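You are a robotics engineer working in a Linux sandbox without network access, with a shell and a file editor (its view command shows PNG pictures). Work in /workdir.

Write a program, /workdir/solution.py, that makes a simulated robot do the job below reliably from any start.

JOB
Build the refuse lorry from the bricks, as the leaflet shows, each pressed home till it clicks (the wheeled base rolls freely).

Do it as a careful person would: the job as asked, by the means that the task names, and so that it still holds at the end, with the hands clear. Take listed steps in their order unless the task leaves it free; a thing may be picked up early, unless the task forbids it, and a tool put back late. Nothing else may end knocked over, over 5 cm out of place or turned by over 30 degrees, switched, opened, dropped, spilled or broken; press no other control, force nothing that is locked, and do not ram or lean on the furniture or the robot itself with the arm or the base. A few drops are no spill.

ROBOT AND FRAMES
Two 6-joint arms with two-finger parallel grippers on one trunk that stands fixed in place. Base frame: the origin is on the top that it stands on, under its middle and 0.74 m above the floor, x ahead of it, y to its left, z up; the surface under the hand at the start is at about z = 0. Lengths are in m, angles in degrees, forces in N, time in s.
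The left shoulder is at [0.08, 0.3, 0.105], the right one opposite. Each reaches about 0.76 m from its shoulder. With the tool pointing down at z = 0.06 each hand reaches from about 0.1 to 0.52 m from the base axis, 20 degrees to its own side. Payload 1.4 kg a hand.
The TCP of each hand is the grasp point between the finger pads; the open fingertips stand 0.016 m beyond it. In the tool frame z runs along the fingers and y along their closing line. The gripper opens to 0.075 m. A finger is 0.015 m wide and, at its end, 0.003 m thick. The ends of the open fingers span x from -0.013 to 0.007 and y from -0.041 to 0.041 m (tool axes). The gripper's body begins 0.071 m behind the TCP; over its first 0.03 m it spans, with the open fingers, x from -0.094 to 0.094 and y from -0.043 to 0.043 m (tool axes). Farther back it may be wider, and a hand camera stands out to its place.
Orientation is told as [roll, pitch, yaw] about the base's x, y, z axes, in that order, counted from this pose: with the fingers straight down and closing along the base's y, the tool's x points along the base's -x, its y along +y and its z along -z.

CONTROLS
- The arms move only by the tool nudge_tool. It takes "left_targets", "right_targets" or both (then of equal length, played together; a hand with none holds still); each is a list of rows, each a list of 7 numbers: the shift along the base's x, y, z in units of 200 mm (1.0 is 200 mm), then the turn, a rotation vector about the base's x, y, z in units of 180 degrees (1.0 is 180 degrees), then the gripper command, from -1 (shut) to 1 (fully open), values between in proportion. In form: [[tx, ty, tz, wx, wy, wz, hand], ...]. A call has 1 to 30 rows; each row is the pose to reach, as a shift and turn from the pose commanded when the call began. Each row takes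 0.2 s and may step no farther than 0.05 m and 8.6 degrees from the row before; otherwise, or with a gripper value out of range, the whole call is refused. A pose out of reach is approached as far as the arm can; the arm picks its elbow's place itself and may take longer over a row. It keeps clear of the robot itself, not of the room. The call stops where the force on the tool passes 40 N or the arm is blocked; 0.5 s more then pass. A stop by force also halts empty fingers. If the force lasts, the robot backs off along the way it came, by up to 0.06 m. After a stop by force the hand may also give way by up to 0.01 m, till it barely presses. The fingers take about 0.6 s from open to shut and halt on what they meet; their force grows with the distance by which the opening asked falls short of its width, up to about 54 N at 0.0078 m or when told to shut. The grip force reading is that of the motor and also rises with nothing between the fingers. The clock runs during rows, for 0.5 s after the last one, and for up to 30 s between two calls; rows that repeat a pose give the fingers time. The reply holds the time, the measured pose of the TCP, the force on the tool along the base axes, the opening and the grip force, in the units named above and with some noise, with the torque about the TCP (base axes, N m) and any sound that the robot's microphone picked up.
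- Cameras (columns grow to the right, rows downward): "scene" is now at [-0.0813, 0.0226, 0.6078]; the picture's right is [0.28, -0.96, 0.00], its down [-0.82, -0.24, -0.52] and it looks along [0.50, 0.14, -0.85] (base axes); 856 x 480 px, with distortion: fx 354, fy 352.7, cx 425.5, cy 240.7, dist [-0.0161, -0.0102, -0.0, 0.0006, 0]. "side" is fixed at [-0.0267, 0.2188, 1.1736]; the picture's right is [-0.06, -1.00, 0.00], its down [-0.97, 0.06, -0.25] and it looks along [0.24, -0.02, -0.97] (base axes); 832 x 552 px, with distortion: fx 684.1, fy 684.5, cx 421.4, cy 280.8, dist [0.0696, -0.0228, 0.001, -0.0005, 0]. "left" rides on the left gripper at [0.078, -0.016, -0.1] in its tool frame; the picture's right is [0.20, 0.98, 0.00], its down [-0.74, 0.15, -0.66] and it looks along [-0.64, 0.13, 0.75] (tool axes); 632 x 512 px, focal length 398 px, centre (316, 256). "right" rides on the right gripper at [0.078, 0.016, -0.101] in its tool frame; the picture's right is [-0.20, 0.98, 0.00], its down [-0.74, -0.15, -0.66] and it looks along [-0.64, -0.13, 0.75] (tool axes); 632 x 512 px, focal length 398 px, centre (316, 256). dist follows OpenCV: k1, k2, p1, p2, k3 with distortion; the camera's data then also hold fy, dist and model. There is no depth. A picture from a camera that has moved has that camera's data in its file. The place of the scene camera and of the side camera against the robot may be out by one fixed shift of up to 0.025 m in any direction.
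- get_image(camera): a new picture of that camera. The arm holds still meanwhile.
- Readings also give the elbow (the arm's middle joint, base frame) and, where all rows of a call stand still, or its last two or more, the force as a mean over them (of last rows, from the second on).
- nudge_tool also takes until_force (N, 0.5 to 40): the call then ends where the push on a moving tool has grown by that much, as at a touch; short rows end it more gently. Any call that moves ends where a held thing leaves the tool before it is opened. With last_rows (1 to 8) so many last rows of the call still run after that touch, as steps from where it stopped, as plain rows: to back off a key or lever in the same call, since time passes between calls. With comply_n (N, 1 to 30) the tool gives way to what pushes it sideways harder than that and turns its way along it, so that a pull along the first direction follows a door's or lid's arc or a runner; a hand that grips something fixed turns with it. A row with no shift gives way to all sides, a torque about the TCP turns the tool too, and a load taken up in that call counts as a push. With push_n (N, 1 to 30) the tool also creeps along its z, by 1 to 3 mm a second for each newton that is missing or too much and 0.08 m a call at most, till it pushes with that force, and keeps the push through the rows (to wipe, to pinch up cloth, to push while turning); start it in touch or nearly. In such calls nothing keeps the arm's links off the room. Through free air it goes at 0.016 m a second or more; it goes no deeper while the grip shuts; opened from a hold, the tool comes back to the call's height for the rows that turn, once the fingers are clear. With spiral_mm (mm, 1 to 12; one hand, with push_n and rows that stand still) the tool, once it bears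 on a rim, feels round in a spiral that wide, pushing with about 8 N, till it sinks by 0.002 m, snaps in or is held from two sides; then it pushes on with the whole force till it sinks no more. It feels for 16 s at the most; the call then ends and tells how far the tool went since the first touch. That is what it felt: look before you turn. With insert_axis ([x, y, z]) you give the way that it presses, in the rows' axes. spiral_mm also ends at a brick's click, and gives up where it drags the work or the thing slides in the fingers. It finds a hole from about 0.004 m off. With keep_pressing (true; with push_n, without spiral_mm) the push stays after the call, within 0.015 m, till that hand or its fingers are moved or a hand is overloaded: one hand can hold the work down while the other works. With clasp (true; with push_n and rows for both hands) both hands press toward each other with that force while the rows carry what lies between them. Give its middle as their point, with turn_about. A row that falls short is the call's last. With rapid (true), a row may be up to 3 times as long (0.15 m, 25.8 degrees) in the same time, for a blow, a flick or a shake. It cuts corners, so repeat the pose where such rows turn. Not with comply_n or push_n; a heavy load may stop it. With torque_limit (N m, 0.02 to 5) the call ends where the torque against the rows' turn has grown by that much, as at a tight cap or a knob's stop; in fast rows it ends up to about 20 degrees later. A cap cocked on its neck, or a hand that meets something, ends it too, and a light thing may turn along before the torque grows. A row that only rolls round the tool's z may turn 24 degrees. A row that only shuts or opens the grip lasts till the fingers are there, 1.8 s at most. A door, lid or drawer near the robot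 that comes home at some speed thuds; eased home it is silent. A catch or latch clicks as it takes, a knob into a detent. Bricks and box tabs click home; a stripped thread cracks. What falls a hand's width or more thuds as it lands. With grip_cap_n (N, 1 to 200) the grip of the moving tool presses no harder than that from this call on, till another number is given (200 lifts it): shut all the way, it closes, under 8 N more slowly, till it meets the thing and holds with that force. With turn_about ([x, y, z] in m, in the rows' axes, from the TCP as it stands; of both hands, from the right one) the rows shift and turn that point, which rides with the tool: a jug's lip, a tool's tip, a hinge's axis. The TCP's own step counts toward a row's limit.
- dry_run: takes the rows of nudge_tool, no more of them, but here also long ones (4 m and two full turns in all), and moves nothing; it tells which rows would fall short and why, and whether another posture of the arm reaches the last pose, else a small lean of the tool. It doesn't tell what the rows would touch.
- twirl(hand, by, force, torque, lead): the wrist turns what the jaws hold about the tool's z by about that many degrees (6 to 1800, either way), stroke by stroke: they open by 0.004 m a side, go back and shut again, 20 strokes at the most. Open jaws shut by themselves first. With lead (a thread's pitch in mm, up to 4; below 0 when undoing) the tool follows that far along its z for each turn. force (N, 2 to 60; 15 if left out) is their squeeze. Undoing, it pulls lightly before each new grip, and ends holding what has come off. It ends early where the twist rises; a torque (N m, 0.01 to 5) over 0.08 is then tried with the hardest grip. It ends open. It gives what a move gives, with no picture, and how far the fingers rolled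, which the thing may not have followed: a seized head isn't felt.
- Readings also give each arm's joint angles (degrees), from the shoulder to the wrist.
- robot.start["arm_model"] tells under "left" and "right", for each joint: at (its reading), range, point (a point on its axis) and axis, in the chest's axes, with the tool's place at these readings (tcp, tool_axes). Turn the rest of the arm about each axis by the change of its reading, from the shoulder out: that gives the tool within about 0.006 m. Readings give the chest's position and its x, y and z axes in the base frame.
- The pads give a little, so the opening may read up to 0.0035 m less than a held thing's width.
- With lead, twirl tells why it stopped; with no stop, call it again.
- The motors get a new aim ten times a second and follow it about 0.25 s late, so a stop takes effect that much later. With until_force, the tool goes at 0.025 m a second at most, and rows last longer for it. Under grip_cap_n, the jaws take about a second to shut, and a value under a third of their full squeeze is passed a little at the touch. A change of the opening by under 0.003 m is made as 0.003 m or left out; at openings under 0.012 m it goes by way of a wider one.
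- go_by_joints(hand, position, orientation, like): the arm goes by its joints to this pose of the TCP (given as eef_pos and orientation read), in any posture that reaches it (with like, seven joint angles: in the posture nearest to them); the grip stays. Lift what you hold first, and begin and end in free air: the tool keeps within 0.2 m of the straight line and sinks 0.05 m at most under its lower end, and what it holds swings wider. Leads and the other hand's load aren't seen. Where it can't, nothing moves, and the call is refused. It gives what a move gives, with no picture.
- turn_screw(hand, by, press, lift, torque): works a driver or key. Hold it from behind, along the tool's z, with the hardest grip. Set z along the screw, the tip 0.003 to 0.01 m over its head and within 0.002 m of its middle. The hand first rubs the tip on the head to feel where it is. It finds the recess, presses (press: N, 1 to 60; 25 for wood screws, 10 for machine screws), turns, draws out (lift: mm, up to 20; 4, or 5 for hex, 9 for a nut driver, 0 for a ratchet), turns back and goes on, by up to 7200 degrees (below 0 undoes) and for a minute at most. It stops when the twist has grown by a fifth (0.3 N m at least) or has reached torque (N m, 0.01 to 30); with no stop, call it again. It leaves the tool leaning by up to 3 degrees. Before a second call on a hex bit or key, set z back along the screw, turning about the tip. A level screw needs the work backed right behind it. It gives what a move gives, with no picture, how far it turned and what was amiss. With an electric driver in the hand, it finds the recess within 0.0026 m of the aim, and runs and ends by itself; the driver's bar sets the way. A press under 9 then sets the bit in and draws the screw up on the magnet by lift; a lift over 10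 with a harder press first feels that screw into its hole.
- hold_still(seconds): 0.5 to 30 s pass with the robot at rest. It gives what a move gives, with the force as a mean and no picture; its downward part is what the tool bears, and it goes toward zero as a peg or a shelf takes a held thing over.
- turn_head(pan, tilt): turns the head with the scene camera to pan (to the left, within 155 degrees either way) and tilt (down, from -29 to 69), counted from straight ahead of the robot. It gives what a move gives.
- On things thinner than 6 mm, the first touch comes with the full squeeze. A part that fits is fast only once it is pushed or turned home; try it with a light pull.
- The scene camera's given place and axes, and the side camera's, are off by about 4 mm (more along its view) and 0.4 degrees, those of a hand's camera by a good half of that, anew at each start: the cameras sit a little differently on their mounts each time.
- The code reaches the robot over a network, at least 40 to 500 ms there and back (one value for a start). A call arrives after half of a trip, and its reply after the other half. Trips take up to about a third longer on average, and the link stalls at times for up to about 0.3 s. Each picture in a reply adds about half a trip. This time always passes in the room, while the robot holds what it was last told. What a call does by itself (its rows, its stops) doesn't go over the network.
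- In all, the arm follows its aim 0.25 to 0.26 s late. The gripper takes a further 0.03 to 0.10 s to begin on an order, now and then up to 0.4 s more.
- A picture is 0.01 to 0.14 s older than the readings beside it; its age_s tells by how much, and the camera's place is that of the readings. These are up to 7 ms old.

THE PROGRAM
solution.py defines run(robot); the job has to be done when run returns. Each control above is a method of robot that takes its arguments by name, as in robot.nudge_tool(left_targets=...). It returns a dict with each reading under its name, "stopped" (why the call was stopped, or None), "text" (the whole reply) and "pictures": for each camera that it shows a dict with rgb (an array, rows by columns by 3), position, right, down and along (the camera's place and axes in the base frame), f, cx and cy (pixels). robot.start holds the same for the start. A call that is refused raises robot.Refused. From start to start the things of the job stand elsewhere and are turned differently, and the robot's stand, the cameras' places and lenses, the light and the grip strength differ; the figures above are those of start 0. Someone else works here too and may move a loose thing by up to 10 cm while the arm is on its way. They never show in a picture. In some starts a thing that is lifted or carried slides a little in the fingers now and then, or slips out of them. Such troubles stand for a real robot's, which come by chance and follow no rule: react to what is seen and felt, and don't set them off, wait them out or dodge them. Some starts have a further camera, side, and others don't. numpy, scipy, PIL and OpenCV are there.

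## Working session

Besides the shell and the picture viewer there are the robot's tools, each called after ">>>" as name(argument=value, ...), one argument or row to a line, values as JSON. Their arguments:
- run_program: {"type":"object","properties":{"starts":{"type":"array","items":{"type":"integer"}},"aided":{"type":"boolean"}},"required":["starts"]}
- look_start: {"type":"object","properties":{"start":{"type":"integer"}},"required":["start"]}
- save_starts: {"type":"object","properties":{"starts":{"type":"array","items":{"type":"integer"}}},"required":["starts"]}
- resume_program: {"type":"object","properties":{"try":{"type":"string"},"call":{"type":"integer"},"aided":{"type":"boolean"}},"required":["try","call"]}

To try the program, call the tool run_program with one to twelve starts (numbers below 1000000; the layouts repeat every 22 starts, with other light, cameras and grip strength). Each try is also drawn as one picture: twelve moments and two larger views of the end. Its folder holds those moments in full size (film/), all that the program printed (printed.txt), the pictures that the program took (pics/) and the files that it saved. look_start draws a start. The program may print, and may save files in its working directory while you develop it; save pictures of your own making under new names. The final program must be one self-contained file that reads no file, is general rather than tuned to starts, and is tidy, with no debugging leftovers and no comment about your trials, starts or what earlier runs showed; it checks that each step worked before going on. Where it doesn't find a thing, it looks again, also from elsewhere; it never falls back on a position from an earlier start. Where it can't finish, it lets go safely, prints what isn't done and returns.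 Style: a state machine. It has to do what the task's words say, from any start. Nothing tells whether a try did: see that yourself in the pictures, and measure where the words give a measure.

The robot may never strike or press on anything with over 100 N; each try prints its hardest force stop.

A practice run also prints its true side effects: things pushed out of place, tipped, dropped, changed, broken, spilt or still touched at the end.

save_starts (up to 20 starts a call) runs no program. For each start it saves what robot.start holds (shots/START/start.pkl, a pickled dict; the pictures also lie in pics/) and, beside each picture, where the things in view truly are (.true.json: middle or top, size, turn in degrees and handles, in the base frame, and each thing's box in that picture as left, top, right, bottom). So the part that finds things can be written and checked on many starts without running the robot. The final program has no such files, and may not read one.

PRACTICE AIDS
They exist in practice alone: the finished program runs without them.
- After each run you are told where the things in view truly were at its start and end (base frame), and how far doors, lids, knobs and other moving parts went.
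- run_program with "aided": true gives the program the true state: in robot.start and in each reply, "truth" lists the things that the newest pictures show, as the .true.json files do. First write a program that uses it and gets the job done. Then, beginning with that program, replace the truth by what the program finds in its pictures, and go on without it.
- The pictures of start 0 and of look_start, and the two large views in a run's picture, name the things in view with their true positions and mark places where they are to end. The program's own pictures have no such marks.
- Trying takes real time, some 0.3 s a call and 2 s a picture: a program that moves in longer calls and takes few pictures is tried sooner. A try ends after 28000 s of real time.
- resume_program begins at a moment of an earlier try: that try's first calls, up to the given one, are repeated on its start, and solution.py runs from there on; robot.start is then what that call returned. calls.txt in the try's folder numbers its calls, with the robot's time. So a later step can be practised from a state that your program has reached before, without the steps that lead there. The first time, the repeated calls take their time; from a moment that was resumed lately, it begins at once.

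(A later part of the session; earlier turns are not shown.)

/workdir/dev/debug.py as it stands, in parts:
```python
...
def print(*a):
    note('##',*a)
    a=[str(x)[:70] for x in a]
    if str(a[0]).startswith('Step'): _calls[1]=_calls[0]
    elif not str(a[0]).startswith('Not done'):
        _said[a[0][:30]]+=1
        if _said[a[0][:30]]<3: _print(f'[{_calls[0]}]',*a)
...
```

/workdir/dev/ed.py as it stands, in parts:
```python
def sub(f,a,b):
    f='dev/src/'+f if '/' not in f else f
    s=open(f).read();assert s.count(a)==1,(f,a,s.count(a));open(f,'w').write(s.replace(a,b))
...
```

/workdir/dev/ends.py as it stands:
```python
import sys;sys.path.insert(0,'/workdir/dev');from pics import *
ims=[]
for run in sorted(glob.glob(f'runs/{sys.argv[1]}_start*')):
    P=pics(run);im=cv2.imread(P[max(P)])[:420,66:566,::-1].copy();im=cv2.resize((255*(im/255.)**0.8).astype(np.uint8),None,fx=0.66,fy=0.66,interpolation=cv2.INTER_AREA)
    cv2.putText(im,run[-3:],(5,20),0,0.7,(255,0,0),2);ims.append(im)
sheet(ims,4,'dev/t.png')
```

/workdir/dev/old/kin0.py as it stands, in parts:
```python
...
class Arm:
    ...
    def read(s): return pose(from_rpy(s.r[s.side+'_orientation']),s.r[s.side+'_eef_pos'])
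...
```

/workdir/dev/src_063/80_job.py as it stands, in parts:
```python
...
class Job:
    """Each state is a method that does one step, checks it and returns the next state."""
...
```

```bash
cd /workdir && md5sum solution.py && wc -l solution.py && ls runs | tail -14 && cat dev/src/80_job.py
```

```text
b8eb49d5176a2a02f73c058ab927bf59  solution.py
2767 solution.py
066_start447
066_start448
067_start449
067_start450
067_start451
067_start452
067_start453
067_start454
067_start455
067_start456
067_start457
067_start458
067_start459
067_start460


# ---------------------------------------------------------------- the job, as a state machine

class Job:
    """Each state is a method that does one step, checks it and returns the next state."""

    HOVER = STUD + 5 * MM
    TRIMS = np.array([(0, 0), (0, 0.3), (0.6, 0), (-0.5, 0), (0, 0), (0.6, -0.6), (1.2, 0.3), (0, 0.8)]) * MM
    STANDING = np.diag(np.square([0.9 * MM] * 3 + [0.9 * DEG] * 3))
    ON_STUDS = np.diag(np.square([0.3 * MM, 0.5 * MM, 1 * MM, 2 * DEG, 1 * DEG, 0.3 * DEG]))
    SEEN, PATIENCE = 0.55, 25

    def __init__(self, robot):
        self.robot, self.world = robot, World()
        self.arms = [Arm(robot, side, self.world) for side in ("left", "right")]
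        self.arms[0].other, self.arms[1].other = self.arms[::-1]
        self.scouts, self.planner, self.lorry, self.errand = None, None, None, None
        self.to_do = list(LEAFLET)
        self.site_ready = self.unchecked = self.may_be_laden = False
        self.setbacks = self.errands = self.presses = self.snags = self.bumps = 0
        self.stoop, self.spots, self.excused = 0.0, None, 0

    def run(self, state):
        while state is not None:
            try:
                state = state()
            except Exception as trouble:
                print(f"{state.__name__}: {trouble}")
                note(*([] if isinstance(trouble, Trouble) else [__import__("traceback").format_exc()]))
                self.setbacks, self.bumps = self.setbacks + 1, self.bumps + isinstance(trouble, Bump)
                state = self.recover if self.setbacks < self.PATIENCE and self.bumps < 5 else self.give_up
        for slot in self.to_do:
            print(f"Not done: step {slot.step}, {slot.kind.name}.")
        if self.unheard() > 0:
            print(f"Not sure: {self.unheard()} of the parts built in gave no click.")

    # Getting to know the table.

    def view_room(self):
        for arm in self.arms:
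            arm.follow(joint_path([arm.q, tucked(arm.q[0]), PARKED]))
        views = []
        for pan in (-35, 5, 45):
            self.robot.turn_head(pan=pan + 9 * (self.setbacks % 4), tilt=52 - 4 * (self.setbacks % 3))
            views.append(View(self.robot.get_image(camera="scene")["pictures"]["scene"]))
        world = self.world
        world.room = Room(views, [arm.foot for arm in self.arms])
        bare = np.any([view.sample(~grown(~view.colours["table"], 2), world.cells) for view in views], axis=0)
        world.unseen = np.where(bare, 0.15, 1.0) * world.room.is_open(world.cells, 8 * MM)
        self.scouts = [Scout(arm) for arm in self.arms]
        return self.search

    def search(self):
        self.scouts.sort(key=lambda scout: scout.arm.is_parked())
        for _ in range(60):
            if self.world.perched() or not self.world.missing():
                self.may_be_laden = False
                return self.study_base if self.planner is None else self.decide
            if self.world.room.doubt > Room.SURE and len(self.world.things) > 14:
                self.world.room.register(self.world.things)
            (gain, q), (other_gain, other_q) = (scout.best() for scout in self.scouts)
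            if other_gain > 4 * gain:
                self.scouts.reverse()
                gain, q = other_gain, other_q
            if gain < 0.3:
                if self.may_be_laden and self.site_ready and self.lorry in self.world.things:
                    return self.plan_tipping
                self.may_be_laden = True
                self.world.doubt(np.zeros(3), 2.0)
                self.world.fallen.update(self.world.missing())
                continue
            self.scouts[0].visit(q)
        raise Trouble("not found: " + ", ".join(kind.name for kind in self.world.missing()))

    def study_base(self):
        """The arm nearer to the base builds; it looks at the base from all sides to learn its own errors."""
        self.lorry = self.world.all_of(BASE)[0]
        self.world.base_found = True
        arm = min(self.arms, key=lambda arm: np.linalg.norm(self.lorry.middle() - arm.foot))
        self.world.room.register(self.world.things)
        arm.other.park()
        for angles in ((0, -10, 0), (-50, -25, 15), (-95, -8, -15), (40, -30, -15), (95, -8, 15)):
            q = arm.vantage(self.lorry.middle() + DECK * UP, *angles)
            if q is not None and arm.reaches(q):
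                self.world.survey(arm.look())
        self.planner = Planner(self.world, arm, self.lorry)
        return self.decide

    # Deciding what comes next.

    def decide(self):
        planner, self.errand, self.world.wary = self.planner, None, World.WARY
        if self.world.lost_lorry is not None:
            return self.search
        if self.unchecked:
            return self.inspect
        if not self.world.perched():
            if self.site_ready and self.spots_to_tamp():
                return self.tamp
            if not self.to_do:
                return self.finish
            if self.world.missing():
                return self.search
        self.errands += 1
        if self.errands > 2 * self.PATIENCE or self.snags > 2:
            return self.give_up
        if self.world.perched():
            return self.choose_part
        if self.lorry.shape is BASE.shape and abs(planner.facing(self.lorry.spot())) > np.pi / 2:
            self.lorry.put(self.lorry.place() @ flat(0, 0, np.pi), Thing.LOOSE / 10)
        if self.site_ready and not (abs(planner.facing(self.lorry.spot())) < 35 * DEG
                                    and planner.serves(self.lorry.spot(), self.to_do[:1], -5 * MM)):
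            self.site_ready, planner.site = False, None
        if not self.site_ready:
            return self.prepare_site
        planner.site = self.lorry.spot()
        return self.choose_part

    def choose_part(self):
        """A part that lies on other things goes first. If the lorry bars the way to a part, the lorry is moved."""
        planner, things = self.planner, self.world.perched() or self.world.all_of(self.to_do[0].kind)
        self.errand = planner.fetch(things)
        if self.errand is not None:
            return self.reach
        planner.failures.clear()
        barred = next((thing for thing in planner.in_the_way(self.lorry.spot()) if thing in things), None)
        if barred is None:
            self.world.lose(things[0])
            raise Trouble(f"no hand can get at the {things[0].kind.name}")
        if barred.perched:
            return self.plan_tipping
        planner.site, self.site_ready = planner.choose_site(self.to_do, barred), False
        return self.decide

    def spots_to_tamp(self):
        """While a click is lacking, the open spots are tamped in turn: once, and twice more on the complete lorry."""
        self.excused = min(self.excused, max(self.unheard(), 0))
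        if self.unheard() <= self.excused:
            self.spots = None
        elif self.spots is None:
            self.spots = self.open_spots() * (1 if self.to_do else 2)
        elif not self.spots:
            self.spots, self.excused = None, self.unheard()
        return self.spots

    def prepare_site(self):
        planner = self.planner
        if planner.site is None:
            planner.site = planner.choose_site(self.to_do)
        for thing in planner.in_the_way(planner.site):
            self.errand = planner.first_errand([thing], (planner.put_aside,))
            if self.errand is not None:
                return self.reach
        miss = flat_terms(inv(planner.site) @ self.lorry.spot())
        if np.hypot(*miss[:2]) < 15 * MM and abs(miss[2]) < 10 * DEG:
            self.site_ready = True
            return self.decide
        self.errand = planner.shift_lorry(planner.site)
        if self.errand is None:
            planner.site = None
            raise Trouble("the lorry can't be brought to its site")
        return self.reach

    # Taking a thing and putting it down.

    def hover_pose(self):
        arm, thing, grasp = self.errand.arm, self.errand.thing, self.errand.grasp
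        hover = arm.hover_for(thing.spot() @ grasp.tool, rise_over(thing, grasp), arm.balls(grasp.opening),
                              arm.obstacles(1 * MM, [thing], thing.perched))
        if hover is None:
            raise Trouble(f"the way to the {thing.kind.name} is no longer free")
        return hover

    def confirm(self, arm, thing):
        """Looks again to make sure that the thing is there and is what it seemed, and tells how far off it was."""
        before, kind = thing.middle(), thing.kind
        self.world.survey(arm.look())
        if thing not in self.world.things or thing.last_seen != self.world.looks:
            self.world.lose(thing)
            raise Trouble(f"the {thing.kind.name} is not where it was")
        if thing.kind is not kind:
            raise Trouble(f"what seemed a {kind.name} is a {thing.kind.name}")
        return np.linalg.norm(thing.middle() - before)

    def reach(self):
        arm, thing, grasp = self.errand.arm, self.errand.thing, self.errand.grasp
        arm.other.park()
        arm.ask_gap(grasp.opening)
        hover = self.hover_pose()
        self.errand.aim = thing.spot() @ grasp.tool
        arm.travel(arm.readings(hover), arm.line(hover, shift(z=-4 * MM) @ self.errand.aim, 0.015))
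        if self.confirm(arm, thing) > 15 * MM:
            return self.decide
        return self.descend if grasp.width else self.drag

    def drag(self):
        """Presses the shut fingers lightly on the thing, a little behind its middle, and draws it along the table."""
        arm, thing, grasp, spot = self.errand.arm, self.errand.thing, self.errand.grasp, self.errand.spot
        way = spot[:3, 3] - thing.middle()
        self.planner.failures.append((arm.side, self.errand.aim))
        start = shift(*unit(way) * -3 * MM) @ thing.spot() @ grasp.tool
        end = shift(*way) @ start
        path = arm.line(arm.tool(), start, 0.008)
        arm.follow(path)
        note("touch", show(inv(start) @ arm.tool()), arm.force)
        arm.follow(path[-1:] * 4 + arm.line(start, end, 0.005), press=3.0)
        note("dragged", show(inv(end) @ arm.tool()), arm.force)
        thing.put(shift(*way) @ thing.place(), Thing.LOOSE / 3)
        arm.rise(50 * MM)
        self.confirm(arm, thing)
        return self.decide

    def descend(self):
        """Stops just over the thing for a last look and a trim, then puts the fingers down beside it."""
        arm, thing, grasp = self.errand.arm, self.errand.thing, self.errand.grasp
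        hover, goal = self.hover_pose(), thing.spot() @ grasp.tool
        back = (hover - goal)[:3, 3] / rise_over(thing, grasp)
        poised = shift(*back * (thing.top() + 6 * MM - grasp.tips))
        arm.glide(poised @ goal, 0.008)
        if self.confirm(arm, thing) > 8 * MM:
            arm.glide(hover)
            return self.decide
        goal = thing.spot() @ grasp.tool
        note("poised", show(inv(poised @ goal) @ arm.tool()))
        for _ in range(3):
            aside = log6(inv(poised @ goal) @ arm.tool())[1]
            if abs(aside) < 1.5 * MM:
                break
            arm.flick(arm.correction(arm.tool(), arm.tool() @ shift(y=-aside))[1:])
        bent = (arm.q - arm.readings(poised @ goal)) * [1, 0, 0, 0, 1, 1]
        note("trimmed", show(inv(poised @ goal) @ arm.tool()))
        low = shift(z=-3 * MM if grasp.tips < 3 * MM else 0) @ goal
        arm.follow([q + bent for q in arm.line(poised @ goal, low, 0.005)])
        note("down", show(inv(goal) @ arm.tool()), arm.force)
        if (arm.tool() - goal)[2, 3] > (2.2 * MM if grasp.tips < 3 * MM else 5 * MM):
            raise Trouble(f"the fingers did not get down beside the {thing.kind.name}")
        return self.grip

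    def grip(self):
        arm, thing, grasp = self.errand.arm, self.errand.thing, self.errand.grasp
        hover = self.hover_pose()
        arm.set_gap(0)
        if abs(arm.gap + 1.5 * MM - grasp.width) > 2.5 * MM:
            raise Trouble(f"the fingers closed to {arm.gap / MM:.0f} mm on the {thing.kind.name}")
        low, seat = arm.tool()[2, 3], inv(arm.tool()) @ thing.place()
        seat[1, 3] = 0
        try:
            arm.glide(hover, 0.012)
        except Trouble:
            if arm.tool()[2, 3] < low + 20 * MM:
                self.snags += 1
                raise Trouble(f"the {thing.kind.name} is stuck fast")
            arm.settle()
        arm.load, self.errand.aim, self.snags = Load(thing, seat), None, 0
        self.world.things.remove(thing)
        thing.taken_from.append(thing.middle())
        fit = arm.look().load
        note("held", arm.gap, round(fit.score, 2), show(grasp.tool @ arm.load.seat @ inv(thing.rest)))
        if fit.score < 0.45:
            raise Trouble(f"the {thing.kind.name} does not show in the hand")
        if self.errand.spot is None:
            return self.bring
        return self.tip_out if self.errand.to_tip else self.put_down

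    def put_down(self):
        arm, thing, grasp, spot = self.errand.arm, self.errand.thing, self.errand.grasp, self.errand.spot

        def way():
            goal = self.planner.put_pose(arm, arm.load, grasp, spot)
            hover = arm.hover_for(goal, rise_over(thing, grasp), arm.balls(grasp.opening), arm.obstacles(3 * MM))
            if hover is None:
                raise Trouble(f"there is no room for the {thing.kind.name}")
            return goal, hover

        goal, hover = way()
        self.errand.aim = goal
        arm.travel(arm.readings(hover), arm.line(hover, shift(z=-4 * MM) @ goal, 0.015))
        self.world.survey(arm.look())
        goal, hover = way()
        near = between(goal, hover, 0.25)
        try:
            arm.follow(arm.line(arm.tool(), near, 0.012) + arm.line(near, shift(z=-2.5 * MM) @ goal, 0.004))
        except Bump:
            arm.settle()
        note("put", show(inv(goal) @ arm.tool()), arm.force)
        place, early = arm.tool() @ arm.load.seat, (arm.tool() - goal)[2, 3] > 7 * MM
        if early and self.errand.may_be_fast:
            # The part was fast after all, and the lorry has come along.
            self.lorry.put(place @ inv(self.slot_goal()), Thing.LOOSE)
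            self.world.forget(self.lorry)
            return self.release
        if early and not self.errand.balked:
            self.errand.balked = True
            raise Trouble(f"something lies under the {thing.kind.name}")
        arm.load = None
        self.world.things.append(thing)
        if grasp.rest is thing.rest:
            thing.put(place, Thing.LOOSE / 10)
        else:
            thing.lay(place)
        if early:
            self.world.lose(thing)
        arm.set_gap(grasp.opening)
        arm.glide(hover)
        self.world.survey(arm.look())
< truncated lines 324-331 >
...height(self):
        return self.lorry.top() + 14 * MM - self.to_do[0].pose[2, 3]

    def tool_at(self, height):
        arm = self.errand.arm
        return arm.eased(self.lorry.place() @ shift(z=height) @ self.slot_goal() @ inv(arm.load.seat))

    def sight_lorry(self, roam=2 * MM, strain=0.0):
        """A picture and the lorry's fit in it; strain allows for an arm that bends under load."""
        arm, world, lorry = self.planner.builder, self.world, self.lorry
        view = arm.look(lorry)
        fit = world.find_lorry(view, lorry, roam, strain)
        if roam > 5 * MM:
            fit = world.off_by_a_stud(view, lorry.shape, fit)
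            if fit.score < self.SEEN:
                world.forget(lorry)
                raise Trouble("the lorry is not where it was")
        if not strain and fit.score > self.SEEN:
            world.estimate.loosen(lorry.index, Thing.LOOSE / 50)
            world.absorb(view, lorry, fit)
        self.scores = round(fit.score, 2), round(fit.share, 2), *((round(view.load.score, 2), round(view.load.share, 2)) if arm.load else ())
        return view, fit

    def bring(self):
        """Brings the part over its slot, clear above the lorry."""
        arm = self.errand.arm
        if self.world.lost_lorry is not None:
            raise Trouble("the lorry has gone from its place")
        for attempt in range(4):
            if not arm.load.sits_well():
                raise Trouble(f"the {self.to_do[0].kind.name} sits badly in the fingers")
            goal = arm.readings(self.tool_at(self.clear_height()))
            if attempt == 0:
                arm.travel(goal)
            elif abs(goal - arm.readings(arm.tool()))[0] > 0.45 * DEG:
                arm.follow(joint_path([arm.q, goal]) + [goal])
            else:
                break
            self.sight_lorry(12 * MM)
            note("  over", (arm.readings(self.tool_at(self.clear_height())) - arm.readings(arm.tool())) / DEG, self.scores)
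        return self.lower

    def lower(self):
        """Comes down to just over the studs without swinging, the wrist bent a little to keep clear of a neighbour."""
        arm, slot = self.errand.arm, self.to_do[0]
        height = (inv(self.lorry.place()) @ arm.tool() @ arm.load.seat)[2, 3] - slot.pose[2, 3]
        end = self.tool_at(self.HOVER)
        path = [np.r_[arm.q[0], q[1:]] for q in arm.line(self.tool_at(min(height, self.clear_height())), end, 0.007)]
        aside = shift(*self.lorry.place()[:3, :3] @ slot.open_side() * 4 * MM)
        bend = arm.correction(arm.calibration.tool(path[-1], arm.slack) @ arm.load.seat,
                              aside @ end @ arm.load.seat, path[-1])
        arm.follow([q + np.r_[0, 0, 0, bend[1:]] for q in path[:1] * 3 + path])
        arm.settle()
        return self.align

    def align(self):
        """Steers the part by sight till the shoulder alone will bring it down on its studs."""
        arm, slot = self.errand.arm, self.to_do[0]
        outward, across = self.TRIMS[self.presses % len(self.TRIMS)]
        trim = slot.open_side() * 0.3 * MM + [outward * (np.sign(slot.pose[0, 3]) or 1), across, STUD]
        goal, levers = shift(*trim) @ self.slot_goal(), np.array([0.25, 0.18, 0.044])
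        for attempt in range(22):
            view, fit = self.sight_lorry()
            if fit.score < self.SEEN or not arm.load.sits_well():
                break
            relative = inv(fit.seen) @ view.load.seen
            change = arm.correction(self.lorry.place() @ relative, self.lorry.place() @ goal)
            miss = np.abs(change[1:] * levers)
            note("  align", change[1:] * levers / MM, "h", round((relative - goal)[2, 3] / MM, 1), show(shift(*-goal[:3, 3]) @ relative @ inv(pose(goal[:3, :3])))[3:5], self.scores)
            if (relative - goal)[2, 3] < 1.2 * MM:
                arm.lift_a_little(3 * MM)
            elif miss.max() > (0.25 + 0.012 * attempt) * MM:
                arm.flick(change[1:] * (miss > 0.2 * MM))
            else:
                self.stoop = change[0]
                return self.press
        return self.start_over

    def press(self):
        """Sets the part on its studs, leans on it if they have entered, and checks by ear or eye that it is down.

        No picture is taken while the hand leans, since a click would go unheard meanwhile.
        """
        arm, slot, goal = self.errand.arm, self.to_do[0], self.slot_goal()
        self.presses += 1

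        def offset():
            view, fit = self.sight_lorry(strain=1 * MM)
            relative = inv(fit.seen) @ view.load.seen
            note("  at", show(shift(*-goal[:3, 3]) @ relative @ inv(pose(goal[:3, :3]))), self.scores)
            miss = (relative - goal)[:3, 3] if fit.score > self.SEEN else np.full(3, np.inf)
            return miss, rotvec(relative[:3, :3] @ goal[:3, :3].T)[0]

        q = arm.touch_down(self.stoop)
        before, tilt = offset()
        entered = np.array([1.4, 0.8, 3.8 if slot.over_axle else 4.5]) + 0.15 * max(self.presses - 4, 0)
        if (np.abs(before) > entered * MM).any():
            return self.try_lifting
        point = apply(self.lorry.place(), goal[:3, 3] + slot.camera_side * slot.over_axle * 2.5 * MM)
        self.errand.may_be_fast = True
        try:
            arm.bear_down(q, point, 33, np.clip(1 * DEG - tilt, 1 * DEG, 2.6 * DEG) * slot.kind.length / (4 * PITCH))
            if self.unheard() >= 0:
                note("  rock")
                arm.send([arm.aim + arm.tipping(point) * 1 * DEG] * 5)
            arm.send([q, arm.q])
        except Trouble:
            arm.settle()
        if self.unheard() < 0 or 2 * MM < (before - offset()[0])[2] < 6 * MM:
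            return self.release
        return self.try_lifting

    def unheard(self):
        """How many more parts are built in than have clicked."""
        return len(self.built()) - self.world.clicks

    def try_lifting(self):
        """Lifts a part that may not have gone in; if the lorry comes along, it is fast after all."""
        arm, pressed = self.errand.arm, self.errand.arm.q
        arm.lift_a_little(6 * MM)
        view, staying = self.sight_lorry(strain=0.3 * MM)
        seen = view.load.seen @ inv(self.slot_goal())
        spread = np.diag(np.square([1 * MM] * 3 + [1 * DEG] * 3))
        hanging = view.fit(self.lorry.shape, view.slide(self.lorry.shape, seen, 6)[1], seen, spread)
        fit = max(staying, hanging, key=lambda fit: fit.score)
        rise = (inv(fit.seen) @ seen)[2, 3]
        note("  lifted", round(staying.score, 2), round(hanging.score, 2), round(rise / MM, 1))
        if fit.score < self.SEEN:
            raise Trouble("the lorry has slipped from under the part")
        if rise < 2.5 * MM:
            arm.follow([pressed] * 3)
            return self.release
        self.errand.may_be_fast = False
        return self.align if self.presses % 4 else self.start_over

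    def start_over(self):
        """Takes the part back up, where it is in full view, for a fresh approach or a fresh grip."""
        arm = self.errand.arm
        arm.glide(self.tool_at(self.clear_height()))
        arm.load.reference = None
        self.setbacks += 1
        if self.setbacks % 2 == 0:
            raise Trouble(f"the {self.to_do[0].kind.name} will not go home")
        return self.bring

    def release(self):
        arm = self.errand.arm
        arm.load = None
        self.count_built(len(self.built()) + 1)
        arm.set_gap(self.errand.grasp.opening)
        arm.rise(max(self.lorry.top() + TIP + 16 * MM - arm.tool()[2, 3], 35 * MM))
        return self.decide

    def built(self):
        return LEAFLET[:len(LEAFLET) - len(self.to_do)]

    def count_built(self, count):
        """Notes that so many of the leaflet's parts are on the lorry."""
        self.unchecked, self.to_do = count > len(self.built()), LEAFLET[count:]
        self.lorry.shape = lorry_shape(count)
        self.world.stock = Counter([BASE] + [slot.kind for slot in self.to_do])

    def inspect(self):
        """Looks at the part just built in. One that has neither clicked nor shows in its place is looked for."""
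        arm, slot, world, lorry = self.planner.builder, self.built()[-1], self.world, self.lorry
        below = lorry_shape(len(self.built()) - 1)
        point = apply(lorry.place(), slot.pose[:3, 3] * [0.6, 0, 1] + slot.kind.height * UP)
        arm.other.park()
        for twist, pitch in itertools.product((0, 30, -30), (-20, -28, -12)):
            q = arm.vantage(point, twist, pitch)
            if q is not None and arm.reaches(q):
                break
        view = arm.look()
        seen = world.find_lorry(view, lorry, 8 * MM).seen
        fit = view.fit(below, seen, seen, self.STANDING,
                       [solid.moved(seen @ slot.pose) for solid in slot.kind.shape.solids])
        screens = [solid.moved(fit.seen) for solid in below.solids]
        part = max((view.fit(slot.kind.shape, place, place, self.ON_STUDS, screens, (3, 3, 2, 2))
                    for place in (fit.seen @ slot.pose @ shift(z=proud * MM) for proud in (0, 1.5, 3))),
                   key=lambda found: found.score)
        note("  inspect", round(fit.score, 2), round(part.score, 2), part.count, q is not None)
        if self.unheard() > 0 and fit.score < self.SEEN:
            world.forget(lorry)
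            raise Trouble("the lorry is not where it was")
        world.estimate.loosen(lorry.index, Thing.LOOSE / 10)
        if self.unheard() > 0 and part.score < 0.75 * fit.score:
            self.count_built(len(self.built()) - 1)
            world.fallen.add(slot.kind)
            world.doubt(lorry.middle(), 0.14)
            self.may_be_laden = True
            raise Trouble(f"the {slot.kind.name} is not in its place")
        self.unchecked = False
        self.setbacks = self.errands = self.presses = 0
        print(f"Step {slot.step}: the {slot.kind.name} is in its place.")
        world.survey(view)
        self.excused *= bool(self.to_do)
        return self.decide

    def open_spots(self):
        """The spots at which the shut fingers can get at the parts built so far, the latest first."""
        solids, balls = self.lorry.shape.solids, self.planner.builder.balls(0.0)

        def is_open(spot):
            fingers = apply(shift(z=5 * MM) @ spot, balls[:, :3])
            return all(solid.distance(apply(spot, TIP * UP)) > -1 * MM
                       and (solid.distance(fingers) > balls[:, 3] + 2.5 * MM).all() for solid in solids)

        return [spot for slot in self.built()[::-1] for spot in slot.thumb_poses() if is_open(spot)]

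    def tamp(self):
        """Presses a spot of the lorry's top with the shut fingertips, which lays the parts under it flat."""
        arm, lorry, spot = self.planner.builder, self.lorry, self.spots.pop(0)

        def tool_at(height):
            return arm.eased(lorry.place() @ shift(z=height) @ spot)

        clear = lorry.top() + TIP + 12 * MM - spot[2, 3]
        arm.other.park()
        arm.ask_gap(0)
        arm.travel(arm.readings(tool_at(clear)))
        self.sight_lorry(8 * MM)
        arm.follow(arm.line(arm.tool(), tool_at(clear), 0.01) + arm.line(tool_at(clear), tool_at(7 * MM), 0.008))
        arm.settle()
        for _ in range(4):
            change = arm.correction(arm.tool() @ shift(z=TIP), tool_at(0) @ shift(z=TIP))
            if np.abs(change[1:3] * [0.25, 0.18]).max() < 1.2 * MM:
                break
            arm.flick(change[1:] * [1, 1, 0])
        note("  tamp", (spot[:3, 3] / MM).round(), show(inv(lorry.place() @ spot) @ arm.tool()), self.scores, self.unheard())
        try:
            arm.bear_down(arm.touch_down(change[0]), apply(tool_at(0), TIP * UP), 32)
        finally:
            note("  tamped", show(inv(lorry.place() @ spot) @ arm.tool()), self.unheard())
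            arm.send([arm.q] * 2)
            arm.rise(clear)
        return self.decide

    # Setbacks and the end.

    def recover(self):
        """Gets the hand clear; a thing that it still holds is put down, one that fell is looked for."""
        if self.errand is None:
            return self.view_room if self.scouts is None else self.search
        arm, thing, grasp = self.errand.arm, self.errand.thing, self.errand.grasp
        if self.errand.aim is not None:
            self.planner.failures.append((arm.side, self.errand.aim))
        arm.settle()
        if arm.load is not None and abs(arm.gap - grasp.width) > 6 * MM:
            print(f"The {thing.kind.name} has fallen.")
            thing.put(arm.tool() @ arm.load.seat, Thing.LOOSE)
            self.world.lose(thing)
            self.may_be_laden = np.linalg.norm(thing.middle() - self.lorry.middle()) < 0.13
            arm.load = None
        if arm.load is None:
            arm.set_gap(grasp.opening)
        if arm.clearance(arm.q, arm.balls(), arm.obstacles(15 * MM)) < -5 * MM:
            arm.rise(max(self.lorry.top() + 14 * MM, 55 * MM) - arm.lowest(arm.tool(), arm.balls()))
        self.world.survey(arm.look())
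        if arm.load is None:
            return self.decide
        spot = self.planner.spot_for(arm, arm.load, grasp, False)
        self.errand.spot = self.errand.spot if spot is None else spot
        if self.errand.spot is None:
            raise Trouble(f"there is nowhere to put the {thing.kind.name}")
        return self.put_down

    def plan_tipping(self):
        """A fallen part that is not on the table may lie on the lorry, which is therefore taken up."""
        planner = self.planner
        self.errand = planner.first_errand([self.lorry], (lambda lorry: planner.shift_lorry(lorry.spot()),))
        if self.errand is None:
            self.may_be_laden = False
            raise Trouble("no hand can get at the lorry")
        self.errand.to_tip = True
        return self.reach

    def tip_out(self):
        """Tilts the lorry toward each end, so that a loose part slides off."""
        arm, self.may_be_laden = self.errand.arm, False
        for thing in self.world.perched():
            self.world.lose(thing)
        for way in (-1, 1):
            path = self.planner.tilting_path(way)
            arm.travel(path[0], path)
            self.world.doubt(arm.tool()[:3, 3], 0.16)
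            arm.follow(path + path[-1:] * 5 + path[::-1])
            arm.look()
        return self.put_down

    def finish(self):
        for arm in self.arms:
            arm.park()
        self.world.listen(self.robot.hold_still(seconds=10))
        return self.tamp if self.spots_to_tamp() else None

    def give_up(self):
        """Sets down what a hand still holds and gets both hands clear, as far as each step can be made."""
        for arm in self.arms:
            for step in (arm.settle, arm.set_down, arm.park):
                try:
                    step()
                except Exception as trouble:
                    print(f"give_up: {trouble}")
        return None


def run(robot):
    job = Job(robot)
    job.run(job.view_room)
```

```bash
cd /workdir && grep -n "" runs/067_start452/printed.txt | head -80 | cut -c1-200; ls runs/067_start452; python3 dev/ends.py 067
```

```text
1:grip: the wheeled base does not show in the hand
2:The wheeled base has fallen.
3:Step 2: the green 2x4 brick is in its place.
4:Step 2: the green 2x4 brick is in its place.
5:Step 3: the black plate is in its place.
6:Step 3: the black plate is in its place.
7:descend: the fingers did not get down beside the orange 2x4 brick
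8:Step 4: the orange 2x4 brick is in its place.
9:Step 4: the white plate is in its place.
10:Step 4: the white plate is in its place.
11:Step 5: the green 2x4 brick is in its place.
12:Step 5: the green 2x4 brick is in its place.
13:Step 6: the green sloped brick is in its place.
14:Step 6: the green 2x4 brick is in its place.
15:Step 7: the orange 1x4 brick is in its place.
16:Step 7: the orange 1x4 brick is in its place.
17:Step 7: the window frame is in its place.
18:Step 8: the grey tile is in its place.
19:Step 8: the orange plate is in its place.
20:Step 9: the blue 2x2 brick is in its place.
21:Step 9: the blue 2x2 brick is in its place.
22:try_lifting: the lorry has slipped from under the part
23:inspect: the lorry is not where it was
24:inspect: the lorry is not where it was
25:inspect: the lorry is not where it was
26:inspect: the lorry is not where it was
27:inspect: the yellow tile is not in its place
28:reach: the wheeled base is not where it was
29:search: not found: wheeled base, yellow tile
30:search: not found: wheeled base, yellow tile
31:search: not found: wheeled base, yellow tile
32:reach: the wheeled base is not where it was
33:reach: the wheeled base is not where it was
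34:search: not found: wheeled base, yellow tile
35:search: not found: yellow tile
36:search: the left arm fell short: stopped in row 14 (left hand): the arm was blocked; the commanded pose is now the measured one
37:grip: the wheeled base does not show in the hand
38:put_down: something lies under the wheeled base
39:plan_tipping: no hand can get at the lorry
40:plan_tipping: no hand can get at the lorry
41:plan_tipping: no hand can get at the lorry
42:plan_tipping: no hand can get at the lorry
43:plan_tipping: no hand can get at the lorry
44:plan_tipping: no hand can get at the lorry
45:plan_tipping: no hand can get at the lorry
46:plan_tipping: no hand can get at the lorry
47:Not done: step 10, yellow tile.
48:Not done: step 10, yellow round brick.
calls.txt
film
film.png
pics
printed.txt
solution.py
```

View /workdir/dev/t.png

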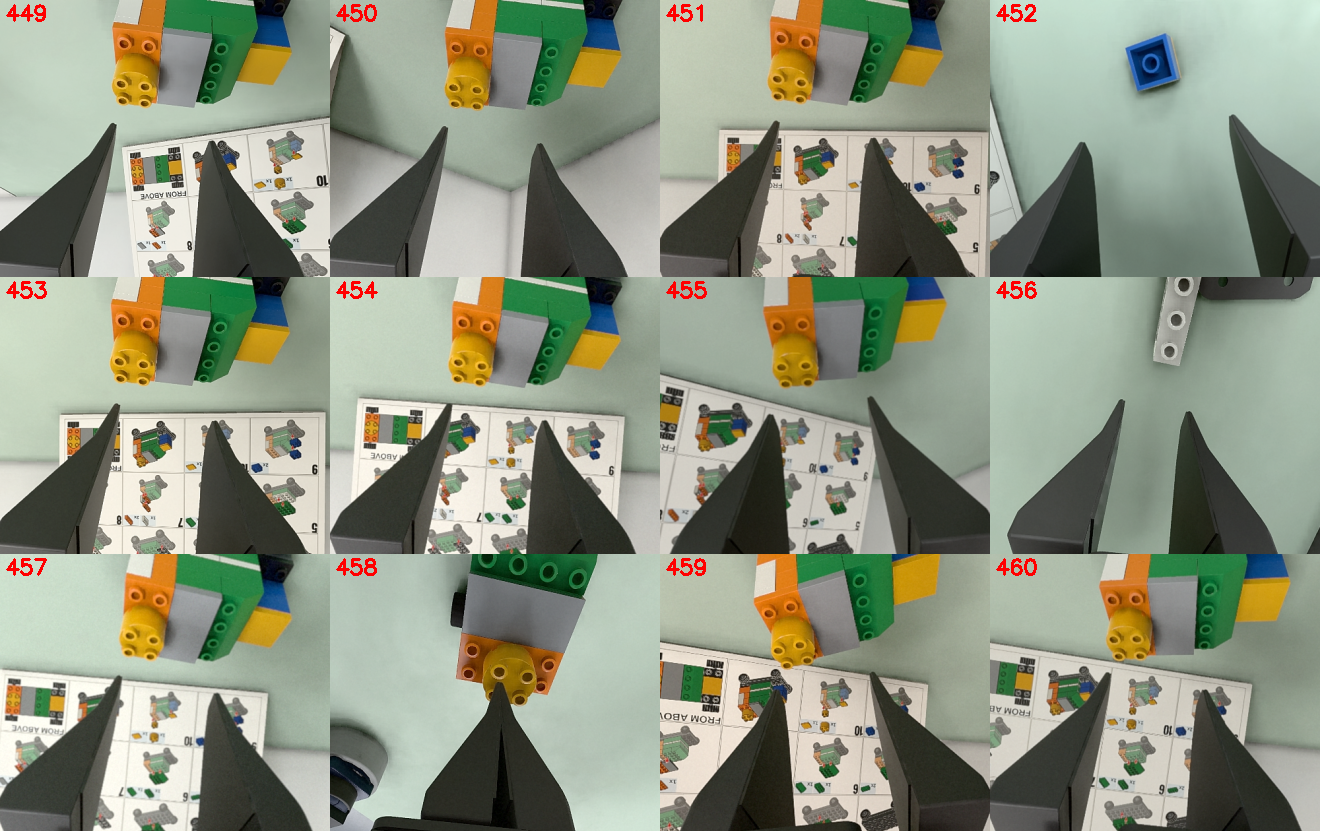

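```bash
cd /workdir && cat dev/pics.py; wc -l runs/067_start452/calls.txt; ls runs/067_start452/pics | wc -l; grep -n -i "click" runs/067_start452/calls.txt | tail -5 | cut -c1-220; sed -n 1,3p runs/067_start452/calls.txt | cut -c1-200; for i in 449 450 451 453 454 455 457 458 459 460; do wc -l runs/067_start$i/calls.txt; done
```

```text
import sys,os;sys.path.insert(0,os.path.dirname(__file__));from draw import *
def pics(run):
    """call number -> picture path"""
    calls=[l.split() for l in open(run+'/calls.txt') if l[0].isdigit()]
    nums=[int(c[0]) for c in calls if c[3]=='get_image']
    fs=sorted(glob.glob(run+'/pics/*.png'),key=lambda f:int(os.path.basename(f).split('_')[0]))
    fs=[f for f in fs if not os.path.basename(f).startswith('000_')]
    return dict(zip(nums[::-1],fs[::-1]))
def readings(run,f):
    side=f.split('_')[-1][:-4];S=pickle.load(open(f"shots/{int(run.split('start')[1])%22}/start.pkl",'rb'))
    foot=np.r_[S['arm_model'][side]['point'][0][:2],S['chest position'][2]]
    roll,pitch,yaw=np.array(S[side+'_orientation'])*DEG
    mount=inv(pose(rz(yaw)@ry(pitch)@rx(roll)@DOWN,S[side+'_eef_pos']))@camera_pose(S['pictures'][side])
    return inverse(camera_pose(load(f))@inv(mount),foot)
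if __name__=='__main__':
    # pics.py run first last [step] [cols] [scale]: contact sheet of the pictures of these calls
    run=sys.argv[1];P=pics(run);a=[float(x) for x in sys.argv[2:]]+[None]*3;ims=[]
    for n in [n for n in sorted(P) if a[0]<=n<=a[1]][::int(a[2] or 1)]:
        im=cv2.imread(P[n])[:,:,::-1].copy();s=a[4] or 1;im=cv2.resize((255*(im/255.)**0.8).astype(np.uint8),None,fx=s,fy=s,interpolation=cv2.INTER_AREA)
        cv2.putText(im,str(n),(5,20),0,0.7,(255,0,0),2);ims.append(im)
    sheet(ims,int(a[3] or 3),'dev/t.png')
5225 runs/067_start452/calls.txt
3568
1 5.0 s nudge_tool
2 10.0 s nudge_tool
3 11.5 s turn_head
839 runs/067_start449/calls.txt
948 runs/067_start450/calls.txt
925 runs/067_start451/calls.txt
886 runs/067_start453/calls.txt
830 runs/067_start454/calls.txt
1032 runs/067_start455/calls.txt
987 runs/067_start457/calls.txt
997 runs/067_start458/calls.txt
1103 runs/067_start459/calls.txt
893 runs/067_start460/calls.txt
```

```bash
cd /workdir && python3 dev/pics.py runs/067_start452 780 1000 4 6 0.35
```

```text
(no output)
```

View /workdir/dev/t.png

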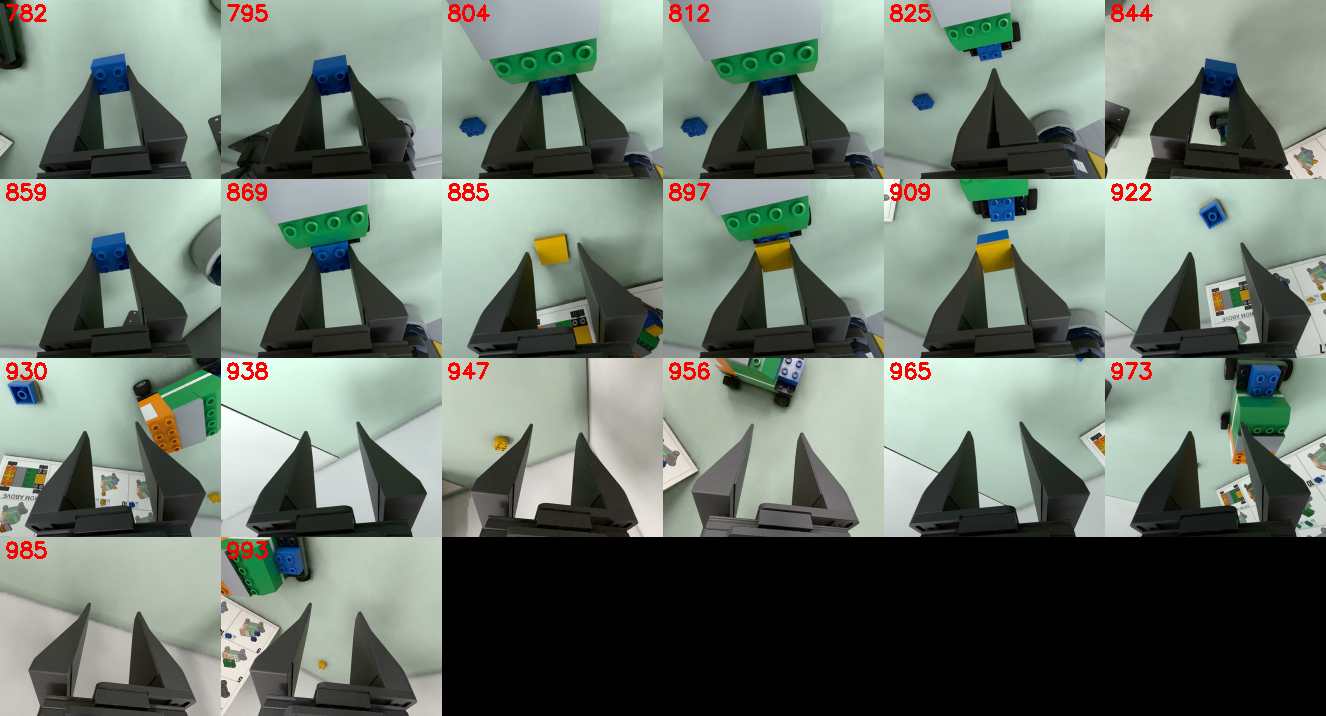

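```bash
cd /workdir && sed -n 855,925p runs/067_start452/calls.txt | awk '{printf "%s:%s:%s  ", $1,$2,substr($4,1,5)}'; echo; python3 dev/pics.py runs/067_start452 863 922 1 6 0.35
```

```text
855:1333.6:get_i  856:1335.2:nudge  857:1336.8:nudge  858:1338.4:nudge  859:1338.5:get_i  860:1338.6:dry_r  861:1342.4:nudge  862:1342.5:get_i  863:1345.5:nudge  864:1346.3:go_by  865:1346.3:get_i  866:1348.2:nudge  867:1348.3:get_i  868:1349.5:nudge  869:1349.6:get_i  870:1351.6:nudge  871:1351.7:get_i  872:1354.0:nudge  873:1355.5:nudge  874:1356.7:nudge  875:1358.3:nudge  876:1359.5:nudge  877:1361.0:nudge  878:1362.8:nudge  879:1369.4:nudge  880:1370.2:nudge  881:1370.3:get_i  882:1374.6:nudge  883:1374.7:get_i  884:1376.7:nudge  885:1376.8:get_i  886:1378.0:nudge  887:1379.6:nudge  888:1381.4:nudge  889:1381.5:get_i  890:1388.2:nudge  891:1390.9:nudge  892:1391.0:get_i  893:1392.4:nudge  894:1392.5:get_i  895:1394.9:nudge  896:1395.7:go_by  897:1395.8:get_i  898:1397.6:nudge  899:1397.7:get_i  900:1399.0:nudge  901:1399.0:get_i  902:1401.1:nudge  903:1401.1:get_i  904:1403.4:nudge  905:1405.0:nudge  906:1406.3:nudge  907:1408.4:nudge  908:1409.5:nudge  909:1409.6:get_i  910:1411.5:nudge  911:1412.3:go_by  912:1412.4:get_i  913:1413.9:go_by  914:1414.0:get_i  915:1420.7:nudge  916:1420.7:get_i  917:1424.0:nudge  918:1424.8:go_by  919:1426.3:nudge  920:1427.7:nudge  921:1429.1:nudge  922:1429.2:get_i  923:1433.2:nudge  924:1433.2:get_i  925:1436.1:nudge  
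```

View /workdir/dev/t.png

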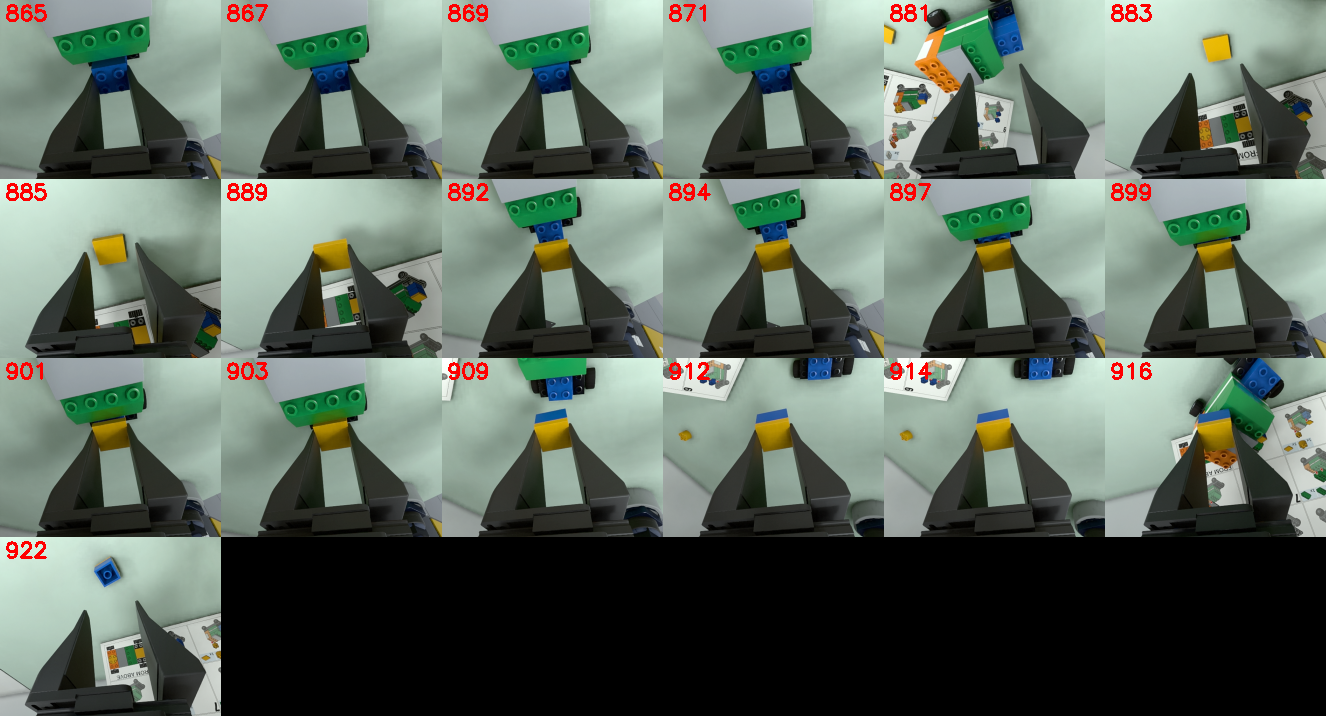

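```bash
cd /workdir && python3 - <<'E'
import glob,re
rows=[]
for d in sorted(glob.glob('runs/0[56]*_start*')):
    try:
        n=sum('get_image' in l for l in open(d+'/calls.txt')); p=open(d+'/printed.txt').read()
    except Exception: continue
    done=len(re.findall('is in its place',p)); nd='Not done' in p
    rows.append((n,d,done,nd))
ok=[r for r in rows if r[2]>=20 and not r[3]]
print(len(ok),'min',min(ok),'median',sorted(ok)[len(ok)//2]); print(sorted(ok)[-8:])
print([r for r in rows if r[3]])
E
grep -n "looks" dev/src/*.py | head -20
```

```text
34 min (278, 'runs/066_start445', 20, False) median (320, 'runs/062_start400', 20, False)
[(338, 'runs/062_start406', 20, False), (338, 'runs/066_start439', 20, False), (338, 'runs/067_start457', 20, False), (341, 'runs/067_start455', 20, False), (348, 'runs/062_start405', 20, False), (349, 'runs/066_start441', 20, False), (349, 'runs/067_start459', 20, False), (350, 'runs/062_start407', 20, False)]
[(176, 'runs/059_start310', 1, True), (1780, 'runs/067_start452', 18, True), (213, 'runs/067_start456', 13, True)]
dev/src/20_parts.py:92:    """A sort of part: its colour, size, shape and the turn after which it looks the same."""
dev/src/46_world.py:152:        self.estimate, self.things, self.room, self.looks = Filter(), [], None, 0
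dev/src/46_world.py:219:        thing.last_seen = self.looks
dev/src/46_world.py:250:        self.looks += 1
dev/src/46_world.py:275:            if look == self.looks and kind in self.missing():
dev/src/46_world.py:376:        self.glimpses.append((kind, point, self.looks))
dev/src/60_search.py:28:        """Readings, drawn by chance, from which the camera looks right at one of these cells."""
dev/src/60_search.py:29:        arm, chance, found = self.arm, np.random.default_rng(self.world.looks), []
dev/src/80_job.py:77:        """The arm nearer to the base builds; it looks at the base from all sides to learn its own errors."""
dev/src/80_job.py:179:        if thing not in self.world.things or thing.last_seen != self.world.looks:
```

```bash
cd /workdir && python3 - <<'E'
import sys; sys.path.insert(0,'dev')
from ed import sub
sub('80_job.py',"    SEEN, PATIENCE = 0.55, 25\n","    SEEN, PATIENCE, LOOKS_PER_PART = 0.55, 25, 300\n")
sub('80_job.py',"        self.stoop, self.spots, self.excused = 0.0, None, 0\n","        self.stoop, self.spots, self.excused, self.last_look = 0.0, None, 0, self.LOOKS_PER_PART\n")
sub('80_job.py',"                state = self.recover if self.setbacks < self.PATIENCE and self.bumps < 5 else self.give_up\n",
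"                hopeful = self.setbacks < self.PATIENCE and self.bumps < 5 and self.world.looks < self.last_look\n                state = self.recover if hopeful else self.give_up\n")
sub('80_job.py',"        self.setbacks = self.errands = self.presses = 0\n        print(","        self.setbacks = self.errands = self.presses = 0\n        self.last_look = world.looks + self.LOOKS_PER_PART\n        print(")
E
python3 dev/build.py && diff dev/solution_final_063.py solution.py; python3 /tmp/unused.py; awk 'length>120' solution.py | wc -l; python3 -c "import ast;ast.parse(open('solution.py').read());print('ok')"; python3 -c "import sys;sys.path.insert(0,'.');import solution;print(solution.Job.LOOKS_PER_PART)"; grep -n -E "note\(|traceback|open\(|pickle|truth" solution.py; cp solution.py dev/solution_final_068.py; md5sum solution.py
```

```text
2174c2174
<     SEEN, PATIENCE = 0.55, 25
---
>     SEEN, PATIENCE, LOOKS_PER_PART = 0.55, 25, 300
2184c2184
<         self.stoop, self.spots, self.excused = 0.0, None, 0
---
>         self.stoop, self.spots, self.excused, self.last_look = 0.0, None, 0, self.LOOKS_PER_PART
2193c2193,2194
<                 state = self.recover if self.setbacks < self.PATIENCE and self.bumps < 5 else self.give_up
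---
>                 hopeful = self.setbacks < self.PATIENCE and self.bumps < 5 and self.world.looks < self.last_look
>                 state = self.recover if hopeful else self.give_up
2653a2655
>         self.last_look = world.looks + self.LOOKS_PER_PART
[]
0
ok
300
863:    def is_open(self, points, margin=0.0):
1159:        usable = (near & self.room.is_open(ground, 2 * MM)).repeat(4, 0).repeat(4, 1)[:view.height, :view.width]
1239:        self.unseen[near & self.room.is_open(self.cells, 8 * MM)] = 1.0
1976:        cells = self.world.cells[self.world.room.is_open(self.world.cells, 50 * MM)]
2122:        spots = [spot for spot in spots if self.world.room.is_open(apply(spot, corners), 30 * MM).all()]
2212:        world.unseen = np.where(bare, 0.15, 1.0) * world.room.is_open(world.cells, 8 * MM)
2665:        def is_open(spot):
2670:        return [spot for slot in self.built()[::-1] for spot in slot.thumb_poses() if is_open(spot)]
6a8b92273bb705bdb5f04fed87ef8187  solution.py
```

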